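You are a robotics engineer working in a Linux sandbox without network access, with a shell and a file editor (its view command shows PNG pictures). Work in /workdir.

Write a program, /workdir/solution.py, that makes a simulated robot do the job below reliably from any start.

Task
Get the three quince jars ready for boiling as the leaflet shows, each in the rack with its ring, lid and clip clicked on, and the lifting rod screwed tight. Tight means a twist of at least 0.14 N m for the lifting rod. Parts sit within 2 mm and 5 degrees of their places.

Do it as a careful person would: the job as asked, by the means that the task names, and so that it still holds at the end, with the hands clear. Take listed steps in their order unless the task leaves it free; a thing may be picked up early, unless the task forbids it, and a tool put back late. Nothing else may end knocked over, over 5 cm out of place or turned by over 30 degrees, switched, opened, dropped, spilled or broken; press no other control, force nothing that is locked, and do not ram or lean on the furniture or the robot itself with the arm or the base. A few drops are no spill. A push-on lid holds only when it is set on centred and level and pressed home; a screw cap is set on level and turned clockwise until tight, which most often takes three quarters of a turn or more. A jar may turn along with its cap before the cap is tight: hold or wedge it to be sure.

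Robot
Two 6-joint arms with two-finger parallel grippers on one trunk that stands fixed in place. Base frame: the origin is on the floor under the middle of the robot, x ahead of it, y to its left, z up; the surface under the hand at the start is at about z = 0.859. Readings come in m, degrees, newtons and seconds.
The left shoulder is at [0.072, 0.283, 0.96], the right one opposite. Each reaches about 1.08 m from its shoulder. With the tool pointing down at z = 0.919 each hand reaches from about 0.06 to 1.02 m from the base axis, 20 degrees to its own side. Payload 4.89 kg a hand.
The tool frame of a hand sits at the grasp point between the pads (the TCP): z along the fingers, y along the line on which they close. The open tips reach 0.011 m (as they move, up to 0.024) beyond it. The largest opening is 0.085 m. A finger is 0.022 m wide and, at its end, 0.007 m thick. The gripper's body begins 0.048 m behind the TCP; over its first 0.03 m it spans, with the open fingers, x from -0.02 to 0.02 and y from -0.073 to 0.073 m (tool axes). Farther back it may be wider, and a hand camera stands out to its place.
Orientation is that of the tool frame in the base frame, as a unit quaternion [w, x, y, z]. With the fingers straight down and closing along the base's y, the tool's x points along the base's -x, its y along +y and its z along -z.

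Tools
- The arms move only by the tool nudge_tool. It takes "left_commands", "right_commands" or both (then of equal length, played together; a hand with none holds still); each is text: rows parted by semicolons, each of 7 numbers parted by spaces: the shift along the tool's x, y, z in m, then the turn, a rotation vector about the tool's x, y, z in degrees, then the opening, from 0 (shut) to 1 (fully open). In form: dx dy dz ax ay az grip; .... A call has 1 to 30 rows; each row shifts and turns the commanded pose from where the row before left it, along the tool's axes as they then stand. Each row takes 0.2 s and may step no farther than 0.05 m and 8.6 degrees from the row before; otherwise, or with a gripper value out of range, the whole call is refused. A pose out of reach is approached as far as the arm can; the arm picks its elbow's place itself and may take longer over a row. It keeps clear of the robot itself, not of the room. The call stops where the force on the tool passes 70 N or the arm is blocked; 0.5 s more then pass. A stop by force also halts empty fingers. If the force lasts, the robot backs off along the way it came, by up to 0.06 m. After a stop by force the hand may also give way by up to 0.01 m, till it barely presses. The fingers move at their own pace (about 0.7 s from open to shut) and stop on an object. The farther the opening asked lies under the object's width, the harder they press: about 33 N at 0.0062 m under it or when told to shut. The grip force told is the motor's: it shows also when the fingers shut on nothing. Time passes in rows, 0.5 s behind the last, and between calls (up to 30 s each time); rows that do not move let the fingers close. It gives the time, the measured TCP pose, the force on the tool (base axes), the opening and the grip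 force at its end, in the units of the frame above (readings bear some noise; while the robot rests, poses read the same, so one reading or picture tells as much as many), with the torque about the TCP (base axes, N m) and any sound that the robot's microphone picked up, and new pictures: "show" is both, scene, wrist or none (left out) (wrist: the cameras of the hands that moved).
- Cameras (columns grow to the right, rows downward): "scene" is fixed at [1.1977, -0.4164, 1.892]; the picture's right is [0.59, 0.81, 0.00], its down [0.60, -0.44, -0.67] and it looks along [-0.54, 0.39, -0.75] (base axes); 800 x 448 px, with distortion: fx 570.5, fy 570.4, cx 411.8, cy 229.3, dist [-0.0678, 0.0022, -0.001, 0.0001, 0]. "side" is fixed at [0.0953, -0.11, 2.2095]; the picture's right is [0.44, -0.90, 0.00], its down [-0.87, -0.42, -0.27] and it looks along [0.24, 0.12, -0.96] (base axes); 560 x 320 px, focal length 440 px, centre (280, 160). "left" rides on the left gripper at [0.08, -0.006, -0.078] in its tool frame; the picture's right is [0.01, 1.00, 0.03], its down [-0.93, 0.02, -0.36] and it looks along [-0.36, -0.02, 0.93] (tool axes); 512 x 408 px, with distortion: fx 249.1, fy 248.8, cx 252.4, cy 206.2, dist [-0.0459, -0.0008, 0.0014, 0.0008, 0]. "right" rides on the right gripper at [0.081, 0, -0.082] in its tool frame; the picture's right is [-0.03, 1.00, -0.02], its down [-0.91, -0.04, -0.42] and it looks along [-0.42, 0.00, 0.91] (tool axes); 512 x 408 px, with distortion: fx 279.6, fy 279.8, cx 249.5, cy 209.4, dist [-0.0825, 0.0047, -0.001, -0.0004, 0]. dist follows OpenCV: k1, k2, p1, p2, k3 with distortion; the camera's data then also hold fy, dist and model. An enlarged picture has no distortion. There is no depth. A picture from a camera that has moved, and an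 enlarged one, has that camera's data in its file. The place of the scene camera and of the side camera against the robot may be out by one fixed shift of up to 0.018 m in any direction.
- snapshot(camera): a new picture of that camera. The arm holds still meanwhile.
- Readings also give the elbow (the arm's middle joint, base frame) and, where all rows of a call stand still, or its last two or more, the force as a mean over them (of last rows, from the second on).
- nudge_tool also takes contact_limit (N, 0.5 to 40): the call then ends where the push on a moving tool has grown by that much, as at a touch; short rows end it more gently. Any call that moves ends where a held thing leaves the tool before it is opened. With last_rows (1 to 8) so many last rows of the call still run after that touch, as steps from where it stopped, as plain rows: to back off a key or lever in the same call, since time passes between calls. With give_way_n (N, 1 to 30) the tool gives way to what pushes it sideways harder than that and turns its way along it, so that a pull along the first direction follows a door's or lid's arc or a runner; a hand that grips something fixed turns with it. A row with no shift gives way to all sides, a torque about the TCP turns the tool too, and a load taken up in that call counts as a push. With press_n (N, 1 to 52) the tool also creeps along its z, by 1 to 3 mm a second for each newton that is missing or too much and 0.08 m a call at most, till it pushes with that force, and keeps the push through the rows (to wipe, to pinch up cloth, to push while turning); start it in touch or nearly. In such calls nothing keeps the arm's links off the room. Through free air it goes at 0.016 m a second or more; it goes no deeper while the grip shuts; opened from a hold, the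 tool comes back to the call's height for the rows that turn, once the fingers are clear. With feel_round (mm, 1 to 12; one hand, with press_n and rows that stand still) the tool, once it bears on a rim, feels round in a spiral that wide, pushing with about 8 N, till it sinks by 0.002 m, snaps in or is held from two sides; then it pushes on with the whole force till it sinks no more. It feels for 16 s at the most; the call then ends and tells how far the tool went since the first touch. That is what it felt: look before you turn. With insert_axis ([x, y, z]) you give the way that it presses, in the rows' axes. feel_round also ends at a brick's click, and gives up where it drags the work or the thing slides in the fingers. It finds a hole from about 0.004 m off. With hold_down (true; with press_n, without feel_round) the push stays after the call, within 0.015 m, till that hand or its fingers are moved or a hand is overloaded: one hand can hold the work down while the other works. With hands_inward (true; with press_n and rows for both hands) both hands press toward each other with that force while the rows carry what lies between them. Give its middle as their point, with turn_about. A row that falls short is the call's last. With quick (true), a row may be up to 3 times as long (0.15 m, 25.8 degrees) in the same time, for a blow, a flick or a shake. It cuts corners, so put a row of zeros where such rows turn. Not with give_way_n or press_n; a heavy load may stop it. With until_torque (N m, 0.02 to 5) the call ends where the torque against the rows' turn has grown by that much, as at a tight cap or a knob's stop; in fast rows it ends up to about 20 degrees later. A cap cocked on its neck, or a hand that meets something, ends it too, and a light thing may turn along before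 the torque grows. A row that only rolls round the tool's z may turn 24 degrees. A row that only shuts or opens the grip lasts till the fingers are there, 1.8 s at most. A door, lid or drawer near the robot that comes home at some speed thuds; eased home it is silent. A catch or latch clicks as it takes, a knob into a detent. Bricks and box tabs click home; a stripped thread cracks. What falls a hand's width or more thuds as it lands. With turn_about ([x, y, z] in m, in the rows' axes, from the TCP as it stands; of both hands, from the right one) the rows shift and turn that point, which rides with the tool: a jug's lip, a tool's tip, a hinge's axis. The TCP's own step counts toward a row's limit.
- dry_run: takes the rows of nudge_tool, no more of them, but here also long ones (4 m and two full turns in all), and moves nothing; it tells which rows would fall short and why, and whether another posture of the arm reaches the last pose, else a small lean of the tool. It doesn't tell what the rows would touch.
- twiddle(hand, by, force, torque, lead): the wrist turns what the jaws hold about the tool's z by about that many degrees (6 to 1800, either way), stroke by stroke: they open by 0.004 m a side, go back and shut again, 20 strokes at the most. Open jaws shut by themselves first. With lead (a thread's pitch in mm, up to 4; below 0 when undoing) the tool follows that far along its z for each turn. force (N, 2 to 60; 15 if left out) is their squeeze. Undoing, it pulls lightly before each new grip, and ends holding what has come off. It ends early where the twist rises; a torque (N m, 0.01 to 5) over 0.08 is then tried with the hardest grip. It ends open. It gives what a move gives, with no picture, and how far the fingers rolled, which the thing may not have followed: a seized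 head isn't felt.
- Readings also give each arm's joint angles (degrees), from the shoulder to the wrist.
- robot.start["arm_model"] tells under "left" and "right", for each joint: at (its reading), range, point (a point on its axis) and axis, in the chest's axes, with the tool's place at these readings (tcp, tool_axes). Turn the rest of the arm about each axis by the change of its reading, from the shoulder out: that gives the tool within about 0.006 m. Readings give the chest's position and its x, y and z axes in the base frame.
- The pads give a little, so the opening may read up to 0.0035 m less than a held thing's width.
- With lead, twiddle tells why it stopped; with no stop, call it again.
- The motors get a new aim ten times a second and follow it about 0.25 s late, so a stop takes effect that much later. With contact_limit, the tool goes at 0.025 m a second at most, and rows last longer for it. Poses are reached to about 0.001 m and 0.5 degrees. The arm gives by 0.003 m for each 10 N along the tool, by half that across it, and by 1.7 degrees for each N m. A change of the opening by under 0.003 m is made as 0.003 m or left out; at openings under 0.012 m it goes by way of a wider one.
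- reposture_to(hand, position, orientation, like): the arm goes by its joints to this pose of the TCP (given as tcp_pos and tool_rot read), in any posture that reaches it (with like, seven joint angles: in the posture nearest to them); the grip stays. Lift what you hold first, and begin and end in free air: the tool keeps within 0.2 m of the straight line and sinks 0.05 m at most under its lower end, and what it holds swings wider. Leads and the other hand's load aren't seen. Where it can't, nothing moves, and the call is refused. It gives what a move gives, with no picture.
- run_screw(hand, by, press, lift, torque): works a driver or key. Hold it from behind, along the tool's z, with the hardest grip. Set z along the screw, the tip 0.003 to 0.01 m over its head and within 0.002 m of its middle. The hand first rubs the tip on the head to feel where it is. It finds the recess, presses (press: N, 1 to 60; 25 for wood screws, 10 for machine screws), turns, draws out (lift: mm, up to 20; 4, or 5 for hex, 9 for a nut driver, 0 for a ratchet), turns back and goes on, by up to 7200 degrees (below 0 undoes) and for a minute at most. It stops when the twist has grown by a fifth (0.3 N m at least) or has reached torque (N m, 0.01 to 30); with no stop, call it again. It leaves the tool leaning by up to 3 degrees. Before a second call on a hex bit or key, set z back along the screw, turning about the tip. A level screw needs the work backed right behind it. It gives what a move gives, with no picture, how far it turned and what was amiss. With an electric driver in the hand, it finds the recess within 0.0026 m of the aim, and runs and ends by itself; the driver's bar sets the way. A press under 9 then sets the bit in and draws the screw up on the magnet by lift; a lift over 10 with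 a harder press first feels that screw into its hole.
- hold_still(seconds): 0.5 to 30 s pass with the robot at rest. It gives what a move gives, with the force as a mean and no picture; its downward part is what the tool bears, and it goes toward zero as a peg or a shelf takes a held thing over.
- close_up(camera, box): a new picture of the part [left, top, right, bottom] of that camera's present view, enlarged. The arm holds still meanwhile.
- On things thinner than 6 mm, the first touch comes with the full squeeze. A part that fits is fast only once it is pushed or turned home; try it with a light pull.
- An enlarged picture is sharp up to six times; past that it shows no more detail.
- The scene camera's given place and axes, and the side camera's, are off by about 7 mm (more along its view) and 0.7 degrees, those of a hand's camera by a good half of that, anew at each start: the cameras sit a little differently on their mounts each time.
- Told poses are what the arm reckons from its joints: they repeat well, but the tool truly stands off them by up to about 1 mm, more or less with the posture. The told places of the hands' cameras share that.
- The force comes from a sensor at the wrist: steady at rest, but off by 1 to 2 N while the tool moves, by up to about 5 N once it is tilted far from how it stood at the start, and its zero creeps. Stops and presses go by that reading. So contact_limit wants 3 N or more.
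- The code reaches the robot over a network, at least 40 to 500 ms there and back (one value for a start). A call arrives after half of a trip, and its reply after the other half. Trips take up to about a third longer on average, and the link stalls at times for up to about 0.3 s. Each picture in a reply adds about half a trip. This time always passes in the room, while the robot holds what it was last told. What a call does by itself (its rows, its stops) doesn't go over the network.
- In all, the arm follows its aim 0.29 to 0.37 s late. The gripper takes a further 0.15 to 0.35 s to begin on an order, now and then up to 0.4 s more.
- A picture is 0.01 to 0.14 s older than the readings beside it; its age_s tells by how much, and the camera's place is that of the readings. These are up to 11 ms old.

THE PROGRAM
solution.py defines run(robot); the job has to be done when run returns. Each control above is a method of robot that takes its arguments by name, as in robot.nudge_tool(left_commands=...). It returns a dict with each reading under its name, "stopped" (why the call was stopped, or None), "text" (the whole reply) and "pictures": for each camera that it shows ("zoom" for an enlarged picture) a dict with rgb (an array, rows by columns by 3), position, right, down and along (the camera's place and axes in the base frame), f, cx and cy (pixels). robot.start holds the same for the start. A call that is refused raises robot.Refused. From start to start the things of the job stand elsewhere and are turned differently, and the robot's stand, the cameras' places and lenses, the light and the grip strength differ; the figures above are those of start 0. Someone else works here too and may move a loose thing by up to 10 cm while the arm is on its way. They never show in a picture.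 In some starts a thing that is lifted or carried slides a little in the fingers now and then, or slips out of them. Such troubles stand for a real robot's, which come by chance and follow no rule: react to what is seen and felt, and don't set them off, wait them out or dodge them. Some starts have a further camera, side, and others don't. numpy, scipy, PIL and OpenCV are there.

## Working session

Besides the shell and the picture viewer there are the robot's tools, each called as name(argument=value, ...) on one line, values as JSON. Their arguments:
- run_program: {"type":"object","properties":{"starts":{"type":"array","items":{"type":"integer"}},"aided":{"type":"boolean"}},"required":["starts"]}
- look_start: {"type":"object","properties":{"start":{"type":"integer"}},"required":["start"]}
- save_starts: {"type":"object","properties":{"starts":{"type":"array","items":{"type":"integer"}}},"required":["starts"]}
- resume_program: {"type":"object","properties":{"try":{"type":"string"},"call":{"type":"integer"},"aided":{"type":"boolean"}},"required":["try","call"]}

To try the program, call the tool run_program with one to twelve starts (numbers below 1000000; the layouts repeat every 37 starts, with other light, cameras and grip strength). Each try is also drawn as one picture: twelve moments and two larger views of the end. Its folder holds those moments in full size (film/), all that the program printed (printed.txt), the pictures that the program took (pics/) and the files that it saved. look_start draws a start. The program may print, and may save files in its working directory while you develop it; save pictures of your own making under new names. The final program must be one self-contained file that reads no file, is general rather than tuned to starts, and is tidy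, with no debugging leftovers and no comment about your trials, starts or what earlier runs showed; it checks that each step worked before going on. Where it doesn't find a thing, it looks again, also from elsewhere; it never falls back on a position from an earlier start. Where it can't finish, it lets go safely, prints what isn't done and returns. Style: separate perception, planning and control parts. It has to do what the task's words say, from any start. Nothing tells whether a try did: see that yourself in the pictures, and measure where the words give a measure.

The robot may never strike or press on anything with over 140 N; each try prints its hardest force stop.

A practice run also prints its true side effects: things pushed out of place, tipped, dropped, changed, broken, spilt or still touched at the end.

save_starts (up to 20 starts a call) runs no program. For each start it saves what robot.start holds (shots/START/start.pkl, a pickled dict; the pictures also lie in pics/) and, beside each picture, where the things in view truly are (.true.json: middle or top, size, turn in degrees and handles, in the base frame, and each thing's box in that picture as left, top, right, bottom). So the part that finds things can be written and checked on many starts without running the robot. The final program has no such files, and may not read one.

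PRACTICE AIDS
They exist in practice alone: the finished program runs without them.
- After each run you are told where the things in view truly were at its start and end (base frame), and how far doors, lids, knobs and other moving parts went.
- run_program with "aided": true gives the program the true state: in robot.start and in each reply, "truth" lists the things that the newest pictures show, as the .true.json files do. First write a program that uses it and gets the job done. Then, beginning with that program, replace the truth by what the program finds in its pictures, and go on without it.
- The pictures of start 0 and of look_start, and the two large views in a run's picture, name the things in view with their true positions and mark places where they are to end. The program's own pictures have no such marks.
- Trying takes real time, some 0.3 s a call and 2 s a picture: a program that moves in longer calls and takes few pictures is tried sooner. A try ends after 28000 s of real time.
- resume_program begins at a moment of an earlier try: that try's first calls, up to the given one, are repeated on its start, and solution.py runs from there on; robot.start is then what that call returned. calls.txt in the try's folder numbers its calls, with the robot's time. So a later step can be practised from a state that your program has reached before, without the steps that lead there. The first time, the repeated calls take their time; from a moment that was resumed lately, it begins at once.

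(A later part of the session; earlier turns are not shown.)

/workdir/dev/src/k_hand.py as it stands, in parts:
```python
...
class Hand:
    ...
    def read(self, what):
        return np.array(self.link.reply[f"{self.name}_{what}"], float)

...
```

View /workdir/view/m.png

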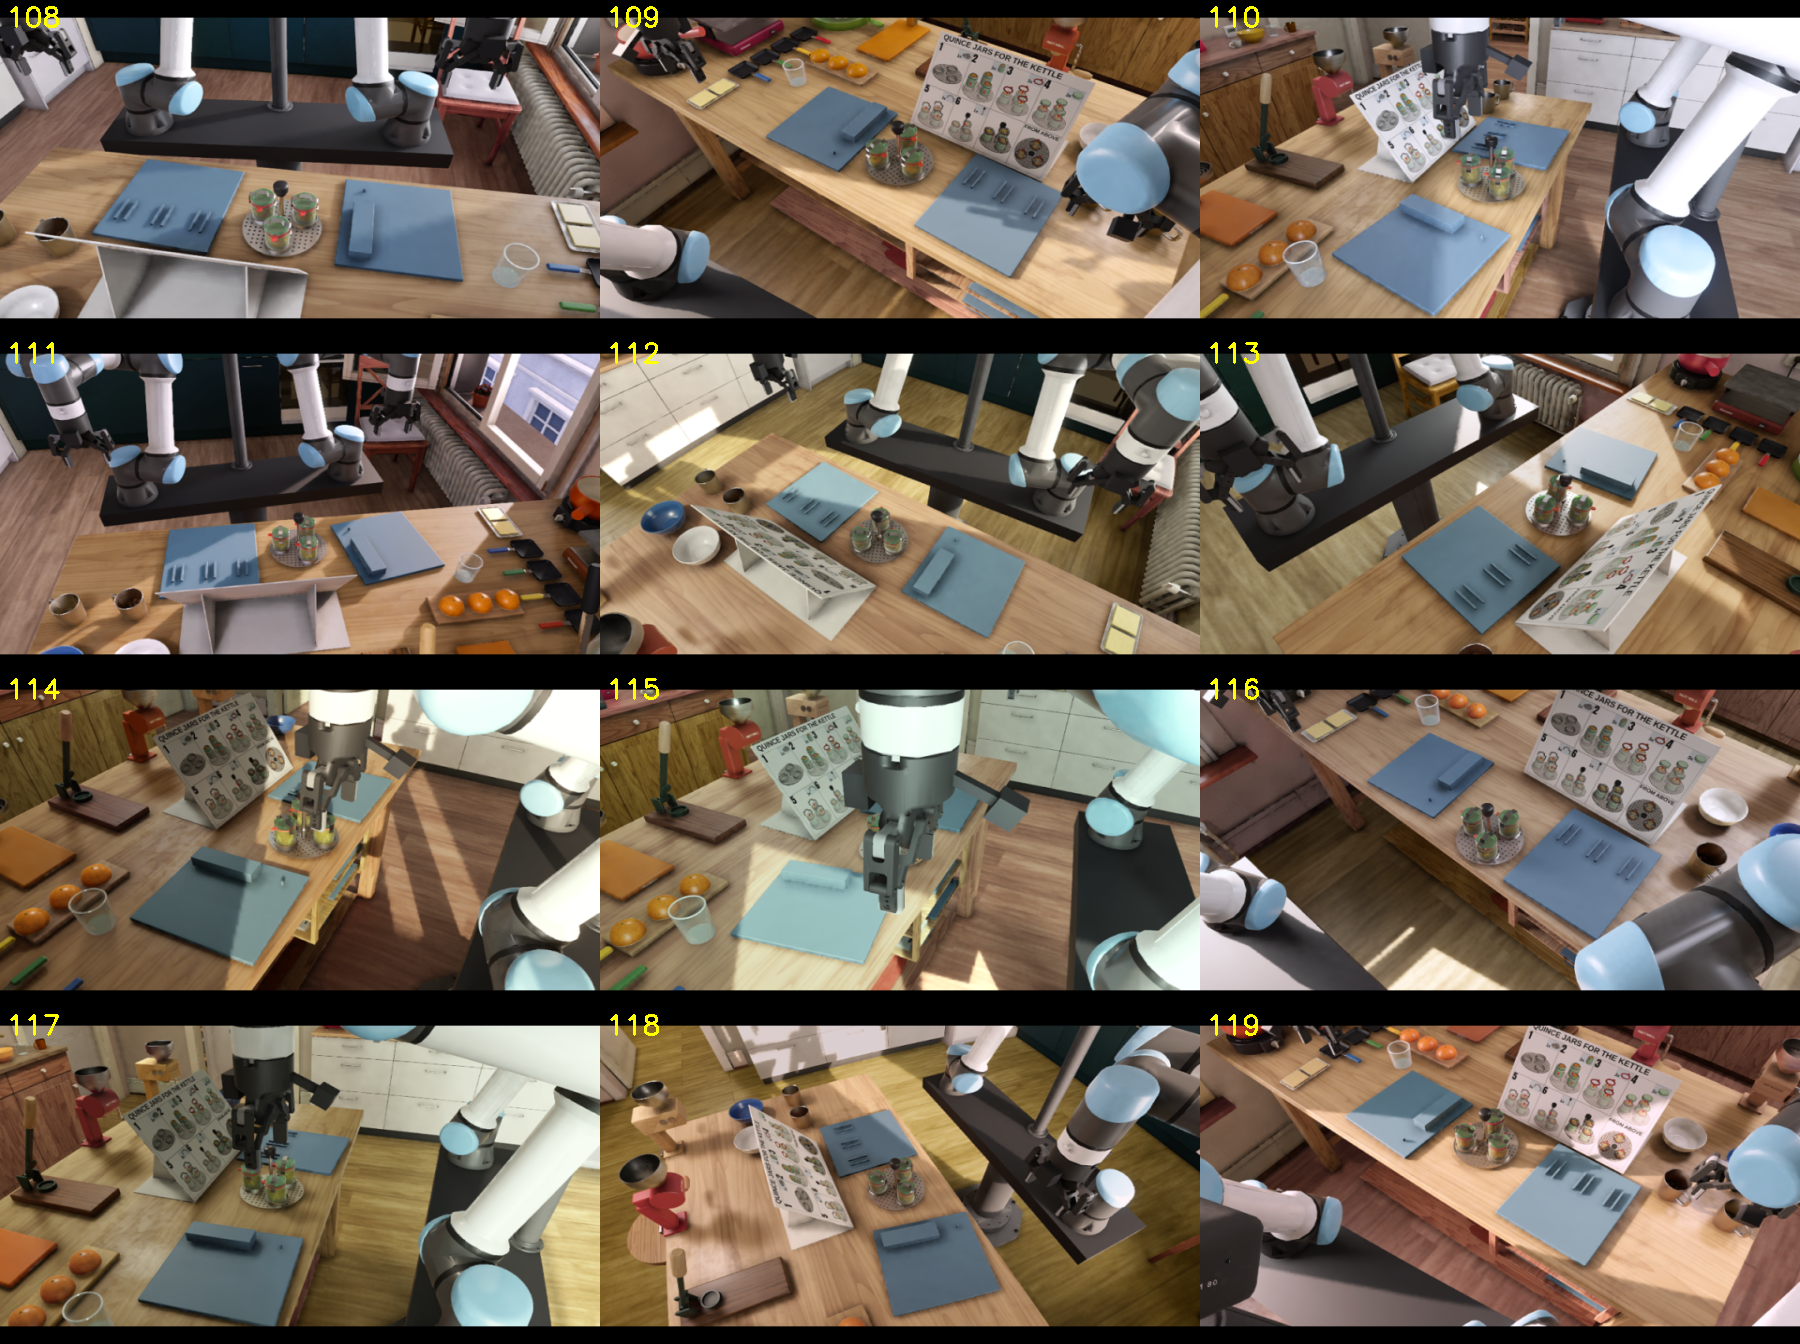

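```bash
cd /workdir && cmp solution.py dev/old/solution_044.py && echo same && wc -l solution.py && grep -n -i -E "truth|debug|start [0-9]|open\(|pickle|imwrite|\.save\(" solution.py; cat dev/t_end.py
```

```text
same
2079 solution.py
import numpy as np
# start: rack(x,y,z,yaw), jars, rings(+yaw), lids, clips(+yaw), rod   [mm]
D={
108:((549,66,869,-94),[(605,62,898),(526,115,898),(519,20,898)],[(526,20,927,-5),(611,62,927,-5),(532,115,927,-5)],[(519,21,935),(526,115,935),(605,61,935)],[(605,62,935,85),(519,20,935,86),(526,115,935,86)],(549,66,945)),
109:((635,44,883,157),[(614,-7,913),(691,50,913),(602,88,913)],[(688,44,942,-115),(599,82,942,-115),(611,-13,942,-114)],[(614,-7,950),(692,50,950),(602,88,950)],[(602,88,950,-23),(691,50,950,-23),(614,-7,950,-23)],(635,44,961)),
110:((480,114,865,-81),[(534,123,894),(445,157,894),(460,61,894)],[(466,62,923,10),(540,123,923,10),(451,158,923,9)],[(535,122,931),(445,157,931),(460,61,931)],[(460,61,931,99),(445,157,931,99),(534,123,931,99)],(480,114,942)),
111:((544,114,873,170),[(502,148,902),(534,60,902),(595,133,902)],[(533,54,930,-99),(501,143,930,-102),(595,127,930,-102)],[(502,148,938),(596,133,938),(534,61,938)],[(502,148,938,-10),(534,60,938,-9),(595,133,938,-10)],(544,114,949)),
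112:((562,-21,882,114),[(568,31,910),(605,-52,910),(514,-42,910)],[(600,-54,937,-154),(563,28,937,-156),(509,-45,937,-155)],[(515,-42,945),(568,31,945),(606,-52,945)],[(514,-42,945,114),(568,31,945,114),(605,-52,945,-66)],(562,-21,955)),
113:((617,106,872,-73),[(579,141,900),(606,55,900),(668,122,900)],[(612,56,928,19),(674,124,928,18),(584,143,928,18)],[(669,122,936),(606,55,936),(579,142,936)],[(579,141,935,108),(606,55,935,107),(668,122,935,107)],(617,106,946)),
114:((630,146,884,-24),[(576,141,913),(662,102,913),(654,196,913)],[(665,107,942,63),(656,201,942,64),(578,146,942,65)],[(653,197,951),(662,103,951),(575,141,951)],[(654,196,950,-25),(662,102,950,-26),(576,141,950,-25)],(630,146,961)),
115:((620,-51,874,-109),[(581,-86,902),(670,-68,902),(609,0,902)],[(586,-88,929,-19),(675,-70,929,-18),(614,-2,929,-18)],[(609,0,937),(581,-86,937),(670,-68,937)],[(609,0,937,72),(581,-86,937,72),(670,-68,937,72)],(620,-51,948)),
116:((606,54,875,4),[(653,31,902),(564,25,902),(602,105,902)],[(563,30,929,95),(653,37,929,95),(602,111,929,94)],[(564,24,937),(652,31,937),(601,105,937)],[(564,25,937,4),(653,31,937,4),(602,105,937,5)],(606,54,947)),
117:((579,83,869,-82),[(559,33,897),(632,91,897),(547,125,897)],[(565,34,924,11),(552,127,924,10),(639,91,924,9)],[(633,91,932),(546,125,932),(559,32,932)],[(547,125,932,98),(559,33,932,-81),(632,91,932,98)],(579,83,943)),
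118:((590,76,879,129),[(582,132,908),(643,57,908),(547,40,908)],[(578,127,937,-141),(638,52,937,-142),(542,36,937,-141)],[(643,57,946),(547,40,946),(582,131,946)],[(643,57,945,129),(547,40,945,-51),(582,132,945,-50)],(590,76,956)),
119:((568,108,866,-82),[(548,57,894),(535,151,894),(622,115,894)],[(541,152,923,9),(628,116,923,8),(554,58,923,8)],[(548,57,931),(534,150,931),(622,116,931)],[(622,115,930,98),(548,57,930,98),(535,151,930,98)],(568,108,941)),
}
d=lambda a:np.stack([np.cos(np.radians(a)),np.sin(np.radians(a))],-1)
w=lambda a,p:abs((a+p/2)%p-p/2)
print('start scale | worst offset from seat, mm: jar ring lid clip rod | worst turn: ring clip | height/scale: jar ring lid clip')
for n,(r,J,R,L,C,rod) in D.items():
    r,J,R,L,C,rod=map(np.array,(r,J,R,L,C,rod)); s=(rod[2]-r[2])/77.3
    S=r[:2]+55.8*s*d(r[3]+np.array([90,210,330]))
    off=lambda P:np.linalg.norm(P[:,None,:2]-S,axis=2).min(0).max()
    print(n,'%.2f |'%s,*['%.1f'%x for x in(off(J),off(R[:,:2]-6*s*d(R[:,3])),off(L),off(C),np.linalg.norm(rod[:2]-r[:2]))],'|',w(R[:,3]-r[3]-90,360).max(),w(C[:,3]-r[3],180).max(),'|',*['%.1f'%((P[:,2].max()-r[2])/s) for P in(J,R,L,C)])
```

```bash
cd /workdir && ls; ls -d */ ; ls runs 2>/dev/null | tail -20; ls tries 2>/dev/null | tail -20
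```

```text
dev
pics
runs
shots
solution.py
start0
view
dev/
pics/
runs/
shots/
start0/
view/
041_start107
041_start123
041_start130
041_start97
041_start98
041_start99
042_start97
043_start80
044_start108
044_start109
044_start110
044_start111
044_start112
044_start113
044_start114
044_start115
044_start116
044_start117
044_start118
044_start119
```

```bash
cd /workdir && ls runs/044_start114 && cat runs/044_start114/printed.txt && tail -3 runs/044_start114/calls.txt | cut -c1-250 && ls shots | head -80 | tr '\n' ' ' && ls shots/3 shots/3/pics && python3 -c "
import json,glob
f=glob.glob('shots/3/pics/*scene*.true.json')[0]
print(open(f).read()[:2500])"
```

```text
calls.txt
film
film.png
pics
printed.txt
solution.py
Trying again: the clip could not be reached.
All three jars are closed in the rack, and the lifting rod is tight.
938 1979.7 s nudge_tool
939 1983.3 s nudge_tool
940 1987.1 s nudge_tool
0 1 10 11 12 13 14 15 16 17 18 19 2 20 21 22 23 24 25 26 27 28 29 3 30 31 32 33 34 35 36 37 38 39 4 5 6 7 8 80 81 9 shots/3:
pics
start.pkl

shots/3/pics:
000_left.json
000_left.png
000_left.true.json
000_right.json
000_right.png
000_right.true.json
000_scene.json
000_scene.png
000_scene.true.json
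000_side.json
000_side.png
000_side.true.json
{"time_s": 0.0, "things": [{"name": "bottling rack", "centre": [0.63, 0.146, 0.884], "size": [0.182, 0.182, 0.03], "yaw": -24.0, "tilt": 0, "foot_top_z": [0.87, 0.899], "box": [357, 205, 429, 264]}, {"name": "bottling jar", "centre": [0.574, 0.54, 0.917], "size": [0.053, 0.053, 0.072], "yaw": -27.0, "tilt": 0, "foot_top_z": [0.881, 0.953], "box": [493, 332, 527, 369]}, {"name": "rubber ring", "centre": [0.757, -0.026, 0.89], "size": [0.065, 0.053, 0.003], "yaw": -179.0, "tilt": 0, "foot_top_z": [0.889, 0.892], "box": [309, 195, 333, 211]}, {"name": "glass lid", "centre": [0.583, -0.008, 0.888], "size": [0.053, 0.053, 0.014], "yaw": 155.0, "tilt": 0, "foot_top_z": [0.881, 0.895], "box": [372, 176, 392, 193]}, {"name": "bottling jar", "centre": [0.634, 0.454, 0.917], "size": [0.053, 0.053, 0.072], "yaw": 29.0, "tilt": 0, "foot_top_z": [0.881, 0.953], "box": [447, 310, 477, 346]}, {"name": "rubber ring", "centre": [0.756, -0.126, 0.89], "size": [0.065, 0.053, 0.003], "yaw": 15.0, "tilt": 0, "foot_top_z": [0.889, 0.892], "box": [298, 170, 319, 185]}, {"name": "glass lid", "centre": [0.567, -0.145, 0.888], "size": [0.053, 0.053, 0.014], "yaw": 85.0, "tilt": 0, "foot_top_z": [0.881, 0.895], "box": [357, 146, 375, 161]}, {"name": "bottling jar", "centre": [0.767, 0.454, 0.917], "size": [0.053, 0.053, 0.072], "yaw": 30.0, "tilt": 0, "foot_top_z": [0.881, 0.953], "box": [392, 340, 420, 376]}, {"name": "rubber ring", "centre": [0.761, -0.21, 0.89], "size": [0.065, 0.053, 0.003], "yaw": 6.0, "tilt": 0, "foot_top_z": [0.889, 0.892], "box": [286, 153, 308, 167]}, {"name": "glass lid", "centre": [0.668, -0.185, 0.888], "size": [0.053, 0.053, 0.014], "yaw": 71.0, "tilt": 0, "foot_top_z": [0.881, 0.895], "box": [320, 148, 339, 163]}, {"name":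 "spring clip", "centre": [0.769, 0.54, 0.887], "size": [0.062, 0.012, 0.04], "yaw": -160.0, "tilt": 90, "foot_top_z": [0.881, 0.893], "box": [407, 382, 438, 417]}, {"name": "spring clip", "centre": [0.612, 0.319, 0.887], "size": [0.062, 0.012, 0.04], "yaw": 124.0, "tilt": 90, "foot_top_z": [0.881, 0.893], "box": [423, 267, 452, 290]}, {"name": "spring clip", "centre": [0.826, 0.287, 0.875], "size": [0.062, 0.012, 0.04], "yaw": -69.0, "tilt": 90, "foot_top_z": [0.87, 0.881], "box": [329, 300, 356, 325]}, {"name": "lifting rod", "centre": [0.527, 0.453, 0.889], "size": [0.032, 0.032, 0.143], "yaw": -150.0, "tilt": 81, "foot_top_z": [0.862, 0.916], "box": [481, 287, 515, 339]}, {"name": "bottling rack left board", "centre": [0.659, 0.43
```

```bash
cd /workdir && wc -l dev/src/*.py && cat dev/src/n_job.py
```

```text
   117 dev/src/a_geometry.py
   284 dev/src/b_shapes.py
   132 dev/src/c_view.py
   154 dev/src/d_rack.py
   281 dev/src/e_fit.py
    61 dev/src/h_arm.py
   199 dev/src/i_plan.py
   220 dev/src/k_hand.py
   285 dev/src/m_lookout.py
   346 dev/src/n_job.py
  2079 total
# ======================================================================================
# Control: the job
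# ======================================================================================

STUD = 3
THREAD_PITCH = 1.25 * MM
SNUG = 0.1
TIGHT = 0.26
TIGHT_ENOUGH = 0.19


class Job:
    """The steps of the leaflet. Seats 0 to 2 are the rack's collars; the rod goes on the STUD."""

    TRIES = 12
    DETOUR = 5

    def __init__(self, robot):
        self.link, self.planner = Link(robot), Planner()
        left, right = self.hands = [Hand(self.link, self.planner, name) for name in ("left", "right")]
        left.other, right.other = right, left
        self.lookout = Lookout(self.hands, self.planner)
        self.to_do = [kind for kind in (jar, ring, lid, clip) for _ in SEATS] + [rod]
        self.seats = []
        self.cleared = []
        self.misses = []
        self.misfits = 0
        self.unchecked = None

    def work(self):
        self.attempt(self.lookout.scan_room)
        for hand in self.hands:
            self.attempt(self.lookout.calibrate, hand)
        rack = self.lookout.rack
        parts = {kind: kind(rack.scale) for kind in set(self.to_do)}
        self.attempt(self.lookout.survey)
        self.attempt(self.lookout.pin_down, parts[rod])
        reaches = [norm(apply(rack.T, SEATS) - hand.arm.base) for hand in self.hands]
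        self.seats = list(np.argsort(-np.max(reaches, 0)))
        seats = itertools.cycle(self.seats)
        while self.to_do:
            kind = self.to_do[0]
            self.misfits = 0
            self.attempt(self.install, parts[kind], STUD if kind is rod else next(seats))
            del self.to_do[0]

    def attempt(self, step, *arguments):
        """Does a step, and after a setback gets clear and tries it again."""
        setback = None
        for _ in range(self.TRIES):
            try:
                for hand in self.hands:
                    hand.withdraw()
                if isinstance(setback, RackMoved):
                    free = min(self.hands, key=lambda hand: bool(hand.load))
                    self.lookout.rack = self.lookout.search_rack(free)
                return step(*arguments)
            except Impasse:
                raise
            except Setback as latest:
                setback = latest
                print(f"Trying again: {setback}.")
            if isinstance(setback, Astray):
                self.lookout.follow_up(setback.part, setback.place, first=not isinstance(setback, Awkward))
            if self.holder:
                self.holder.load.setbacks += 1
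        raise Setback("too many tries have failed")

    @property
    def holder(self):
        return next((hand for hand in self.hands if hand.load), None)

    def finish(self):
        """Puts down what is still held and takes the hands away."""
        for hand in sorted(self.hands, key=lambda hand: hand.load is not None):
            try:
                if hand.load:
                    self.put_down(hand)
                hand.withdraw()
                hand.park()
            except (Setback, self.link.robot.Refused) as setback:
                print(f"While clearing away: {setback}.")

    def install(self, part, seat):
        if self.holder and self.holder.load.setbacks > 1:
            raise Astray(part, self.put_down(self.holder), "needs a new grip")
        if not self.unchecked:
            hand = self.pass_on(self.holder or self.pick(self.lookout.locate(part), seat), seat)
            source, place = hand.load.source, self.line_up(hand, seat)
            {"clip": self.click_on, "rod": self.screw_on}.get(part.name, self.set_on)(hand, place)
            if norm((part.middle(source) - self.lookout.rack.centre)[:2]) > 0.15:
                self.cleared.append((part, source))
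            self.unchecked = hand, inverse(self.lookout.rack.T) @ place
            hand.withdraw()
        self.check_seated(part, seat)

    def pick(self, sighting, seat):
        """Lifts the part that is to go on this seat; returns the hand that holds it."""
        def later_cost(grip):
            load = Load(part, grip, inverse(grip.T), grip.width, T)
            if grip.placing:
                return min(self.plan_placing(hand, load, seat)[0], self.DETOUR)
            return 1 if self.planner.takeovers(load, True) else 2 * self.DETOUR

        def here(tips):
            return norm(tips.mean(0) - part.middle(T)) < part.radius + 0.03

        hand, part, T = sighting.hand, sighting.part, sighting.T
        self.lookout.follow_up(part, part.middle(T), first=False)
        misses = [*filter(here, self.misses)]
        grip, goal, opening = self.planner.grip(hand, part, T, sighting.obstacles, misses, later_cost)
        hand.travel(self.planner.raised(hand, backed(goal, 0.04), -goal[:3, 2]), opening)
        if not hand.feel(backed(goal, 0.04)):
            T = self.lookout.confirm(sighting)
        self.take(hand, part, T, grip, T @ inverse(sighting.T) @ goal, T)
        self.misses = [*itertools.filterfalse(here, self.misses)]
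        self.lookout.strike_off(part, part.middle(T))
        self.lookout.vacated.append(part.middle(T))
        hand.withdraw()
        return hand

    def take(self, hand, part, T, grip, goal, source):
        """Goes in along the fingers and shuts them. A thin part is taken with the tips down on
        what it lies on."""
        opening = hand.opening
        touched = hand.feel(backed(goal, 0.012))
        if not touched:
            hand.settle(backed(goal, 0.012))
            left = apply(inverse(hand.tool), goal[:3, 3])[2]
            touched = (hand.feel(backed(hand.aim, -left - 5 * MM), 0.6 * MM, 3) if part.thin
                       else hand.feel(backed(hand.aim, -left), 2 * MM))
        tips = box_cloud(gripper_boxes(opening)[:2])
        tips = apply(hand.tool, tips[tips[:, 2] > tips[:, 2].max() - MM])
        reached = apply(inverse(hand.tool), goal[:3, 3])[2] < 5 * MM
        if reached:
            if touched and not part.thin:
                hand.move(backed(hand.aim, tip_reach(grip.width) - tip_reach(opening) + MM))
            width = hand.grip(0)
            if 0.95 * grip.width - MM < width < grip.width + 3 * MM:
                hand.load = Load(part, grip, inverse(hand.tool) @ T, width, source)
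                return
            hand.grip(opening)
        self.misses.append(tips)
        hand.move(backed(hand.aim, 0.04), step=0.01)
        raise Awkward(part, part.middle(T), "was missed" if reached else "could not be reached")

    def pass_on(self, hand, seat):
        """Gets the load into a grip in which it can be fitted, in a hand that reaches the seat;
        returns that hand."""
        if not hand.load.grip.placing and not self.planner.takeovers(hand.load, True):
            raise Awkward(hand.load.part, self.put_down(hand, back=False), "has to be taken another way")
        fitter = hand if hand.load.grip.placing else hand.other
        own, other = (self.plan_placing(one, hand.load, seat)[0] for one in (fitter, fitter.other))
        if other + self.DETOUR < own:
            fitter = fitter.other
        while hand is not fitter or not hand.load.grip.placing:
            if not hand.load.grip.placing:
                hand = self.hand_over(hand, placing=seat != STUD or hand.other is fitter)
            elif seat == STUD:
                hand = self.hand_over(hand, placing=False)
            else:
                hand = self.relay(hand, seat)
        return hand

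    def relay(self, giver, seat):
        """Passes the load to the other hand by way of the nearest seat, which is filled last."""
        part = giver.load.part
        place = self.line_up(giver, self.seats[-1])
        self.set_on(giver, place)
        self.lookout.follow_up(part, part.middle(place))
        giver.withdraw()
        sighting = self.lookout.inspect(giver.other, part, part.middle(place))
        if sighting is None:
            raise Astray(part, part.middle(place), "has not stayed where it was set down")
        return self.pick(sighting, seat)

    def hand_over(self, giver, placing):
        """Passes the load to the other hand, which is returned."""
        taker, load = giver.other, giver.load
        for _ in range(3):
            taker.park()
            meeting, grip = self.planner.handover(giver, placing, self.lookout.rack)
            giver.travel(meeting)
            if self.lookout.measure_offered(giver, grip) < 6 * MM:
                break
        T = giver.tool @ load.T
        goal = T @ grip.T
        taker.move(backed(goal, 0.05), opening=grip.width + 2 * grip.gaps[0])
        taker.grip(taker.opening)
        self.take(taker, load.part, T, grip, goal, load.source)
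        giver.release()
        giver.move(backed(giver.aim, 0.08), step=0.015)
        return taker

    def put_down(self, hand, back=True):
        """Sets the load down where there is room in reach, if possible just as an earlier such
        part has lain or else, if it may go `back`, as this one has; returns that place."""
        load, part, planner = hand.load, hand.load.part, self.planner
        own, seat = (part, load.source), (part, self.seat_pose(part, self.seats[-1]))
        sources = sorted(self.cleared + [own] * back, key=lambda entry: entry[0] is not part)
        goals = []
        for other, T in (*sources, seat, own):
            if other is part:
                goals.append(T @ inverse(load.T))
            goals.append(pose(DOWN, other.middle(T) - part.middle(pose(DOWN) @ load.T)))
        hand.other.park()
        for goal in goals:
            above = planner.raised(hand, goal)
            if (goal[2, 2] < -0.6 and hand.arm.reaches(goal) and hand.arm.reaches(above)
                    and planner.room(hand, goal) > 0):
                hand.travel(above)
                hand.feel(shifted(above, -EZ * (planner.TRAVEL_HEIGHT + 2 * MM)))
                hand.release()
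                hand.withdraw()
                place = part.middle(goal @ load.T)
                self.cleared = [(kind, T) for kind, T in self.cleared if norm(kind.middle(T) - place) > 0.03]
                return place
        raise NoWay(f"there is no place to put the {part.name} down")

    def seat_pose(self, part, seat):
        """Where the part belongs: on the stud, in a collar, or on the jar that stands there."""
        rack = self.lookout.rack
        place = np.zeros(3) if seat == STUD else SEATS[seat] * rack.scale
        place = next((T[:3, 3] for _, other, T in self.lookout.fitted if other == seat), place)
        return rack.T @ pose(p=[*place[:2], part.seat])

    def plan_placing(self, hand, load, seat):
        place = self.seat_pose(load.part, seat)
        return self.planner.placing(hand, load, place, self.lookout.fitted_cloud(seat))

    def line_up(self, hand, seat):
        """Brings the load close over its seat, by sight; returns the pose that it is to end in."""
        load, part, lookout = hand.load, hand.load.part, self.lookout

        def goal():
            return self.seat_pose(part, seat) @ turn @ inverse(load.T)

        def measure():
            before = goal()
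            lookout.measure_load(hand, lookout.watch(hand, part, hand.tool @ load.T, seat))
            return apart(before @ load.T, goal() @ load.T, part.shape.cloud)

        for _ in range(3):
            hand.other.park()
            turn = self.plan_placing(hand, load, seat)[1]
            if turn is None:
                raise Setback(f"there is no room to fit the {part.name}")
            hand.travel(self.planner.raised(hand, goal()))
            if measure() < 0.01:
                break
        for _ in range(4):
            entry = shifted(goal(), EZ * (part.entry + 4 * MM))
            hand.move(shifted(entry, EZ * max(hand.aim[2, 3] - entry[2, 3], 0)))
            if hand.feel(entry):
                raise Setback(f"something is in the way of the {part.name}")
            if measure() < 3.5 * MM:
                entry = shifted(goal(), EZ * (part.entry + 2 * MM))
                hand.move(entry)
                hand.settle(entry)
                return goal() @ load.T
        raise Setback(f"the {part.name} does not keep still in the fingers")

    def lower(self, hand, place, beyond, step=1.5 * MM):
        """Goes straight down till it touches; returns how high the load has stayed over its place."""
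        def height():
            return (hand.tool @ load.T)[2, 3] - place[2, 3]

        load = hand.load
        hand.move(shifted(hand.aim, -EZ * (height() + beyond)), step=step, contact_limit=4)
        return height()

    def set_on(self, hand, place):
        part = hand.load.part
        if self.lower(hand, place, (0.5 if part.name == "ring" else 3) * MM) > 3 * MM:
            raise Setback(f"the {part.name} does not go down on its seat")
        hand.release()

    def click_on(self, hand, place):
        """Presses the clip home as it is held, and failing that with the tips of the shut fingers."""
        part, self.link.clicked = hand.load.part, False
        if self.lower(hand, place, 2 * MM) > 6 * MM:
            raise Setback("the clip does not go down over the lid")
        hand.press_till_click()
        hand.release()
        if not self.link.clicked:
            hand.move(backed(hand.aim, 0.025))
            hand.grip(0)
            hand.feel(backed(hand.aim, -0.025), MM)
            if not hand.press_till_click():
                raise Astray(part, part.middle(place), "does not click on")

    def screw_on(self, hand, place):
        """Starts the thread with the rod still held, tries it with a light pull, takes a new grip
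        right over the stud and turns till the twist rises."""
        load, stud = hand.load, place[:3, 3]
        height = self.lower(hand, place, -2 * MM, MM)
        if not 3 * MM < height < 12 * MM:
            raise Setback("the rod does not come to stand on the stud")
        hand.move(*(shifted(turned(hand.aim, rot(-EZ, turn), stud), -EZ * THREAD_PITCH * turn / 360)
                    for turn in np.arange(0, hand.arm.roll(hand.aim) + 165, 8)))
        if not hand.feel(shifted(hand.aim, EZ * 5 * MM), 0.5 * MM, 3):
            raise Setback("the rod's thread has not caught")
        hand.release()
        hand.move(pose(axes(-EZ, x=hand.aim[:3, 0]), stud + EZ * (load.grip.T[2, 3] + height)))
        hand.settle(hand.aim)
        for _ in range(6):
            snug = hand.twiddle(by=1080, lead=THREAD_PITCH / MM, torque=SNUG)
            if snug and hand.tighten(TIGHT) > TIGHT_ENOUGH:
                return
        raise Impasse("the rod does not get tight")

    def check_seated(self, part, seat):
        """Looks whether the part that was let go has stayed in its place, more closely if that
        is in doubt, and notes it as fitted. Clips and the rod have shown it by click and twist."""
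        lookout, (hand, place) = self.lookout, self.unchecked
        filled = tuple({other for _, other, _ in lookout.fitted})
        if part.name not in ("clip", "rod"):
            lookout.rack.filled = tuple({*filled, seat})
            hand.grip(FULL_OPENING)
            views = lookout.watch(hand, part, lookout.rack.T @ place, seat)
            T, slew = lookout.rack.T @ place, 4.5 * (1 + self.misfits)
            if seated(part, T, views, slew):
                place = inverse(lookout.rack.T) @ fit_outline(part.shape, T, views, 2 * MM, np.eye(6)[:2])
            else:
                sighting = lookout.inspect(hand, part, part.middle(T))
                if not (sighting and in_place(part, sighting.T, T, slew)):
                    self.unchecked, lookout.rack.filled = None, filled
                    self.misfits += 1
                    raise Astray(part, part.middle(T), "does not sit right")
        self.unchecked = None
        lookout.fitted.append((part, seat, place))


def run(robot):
    cv2.setNumThreads(1)
    job = Job(robot)
    try:
        job.work()
    except (Setback, robot.Refused) as setback:
        print(f"Giving up: {setback}.")
    finally:
        job.finish()
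    if job.to_do:
        print("Not fitted:", ", ".join(kind.__name__ for kind in job.to_do))
    else:
        print("All three jars are closed in the rack, and the lifting rod is tight.")
```

save_starts(starts=[114,115])

```text
shots/114: start.pkl, pics/000_scene.true.json, pics/000_right.true.json, pics/000_left.true.json, pics/000_side.true.json
shots/115: start.pkl, pics/000_scene.true.json, pics/000_right.true.json, pics/000_left.true.json, pics/000_side.true.json
```

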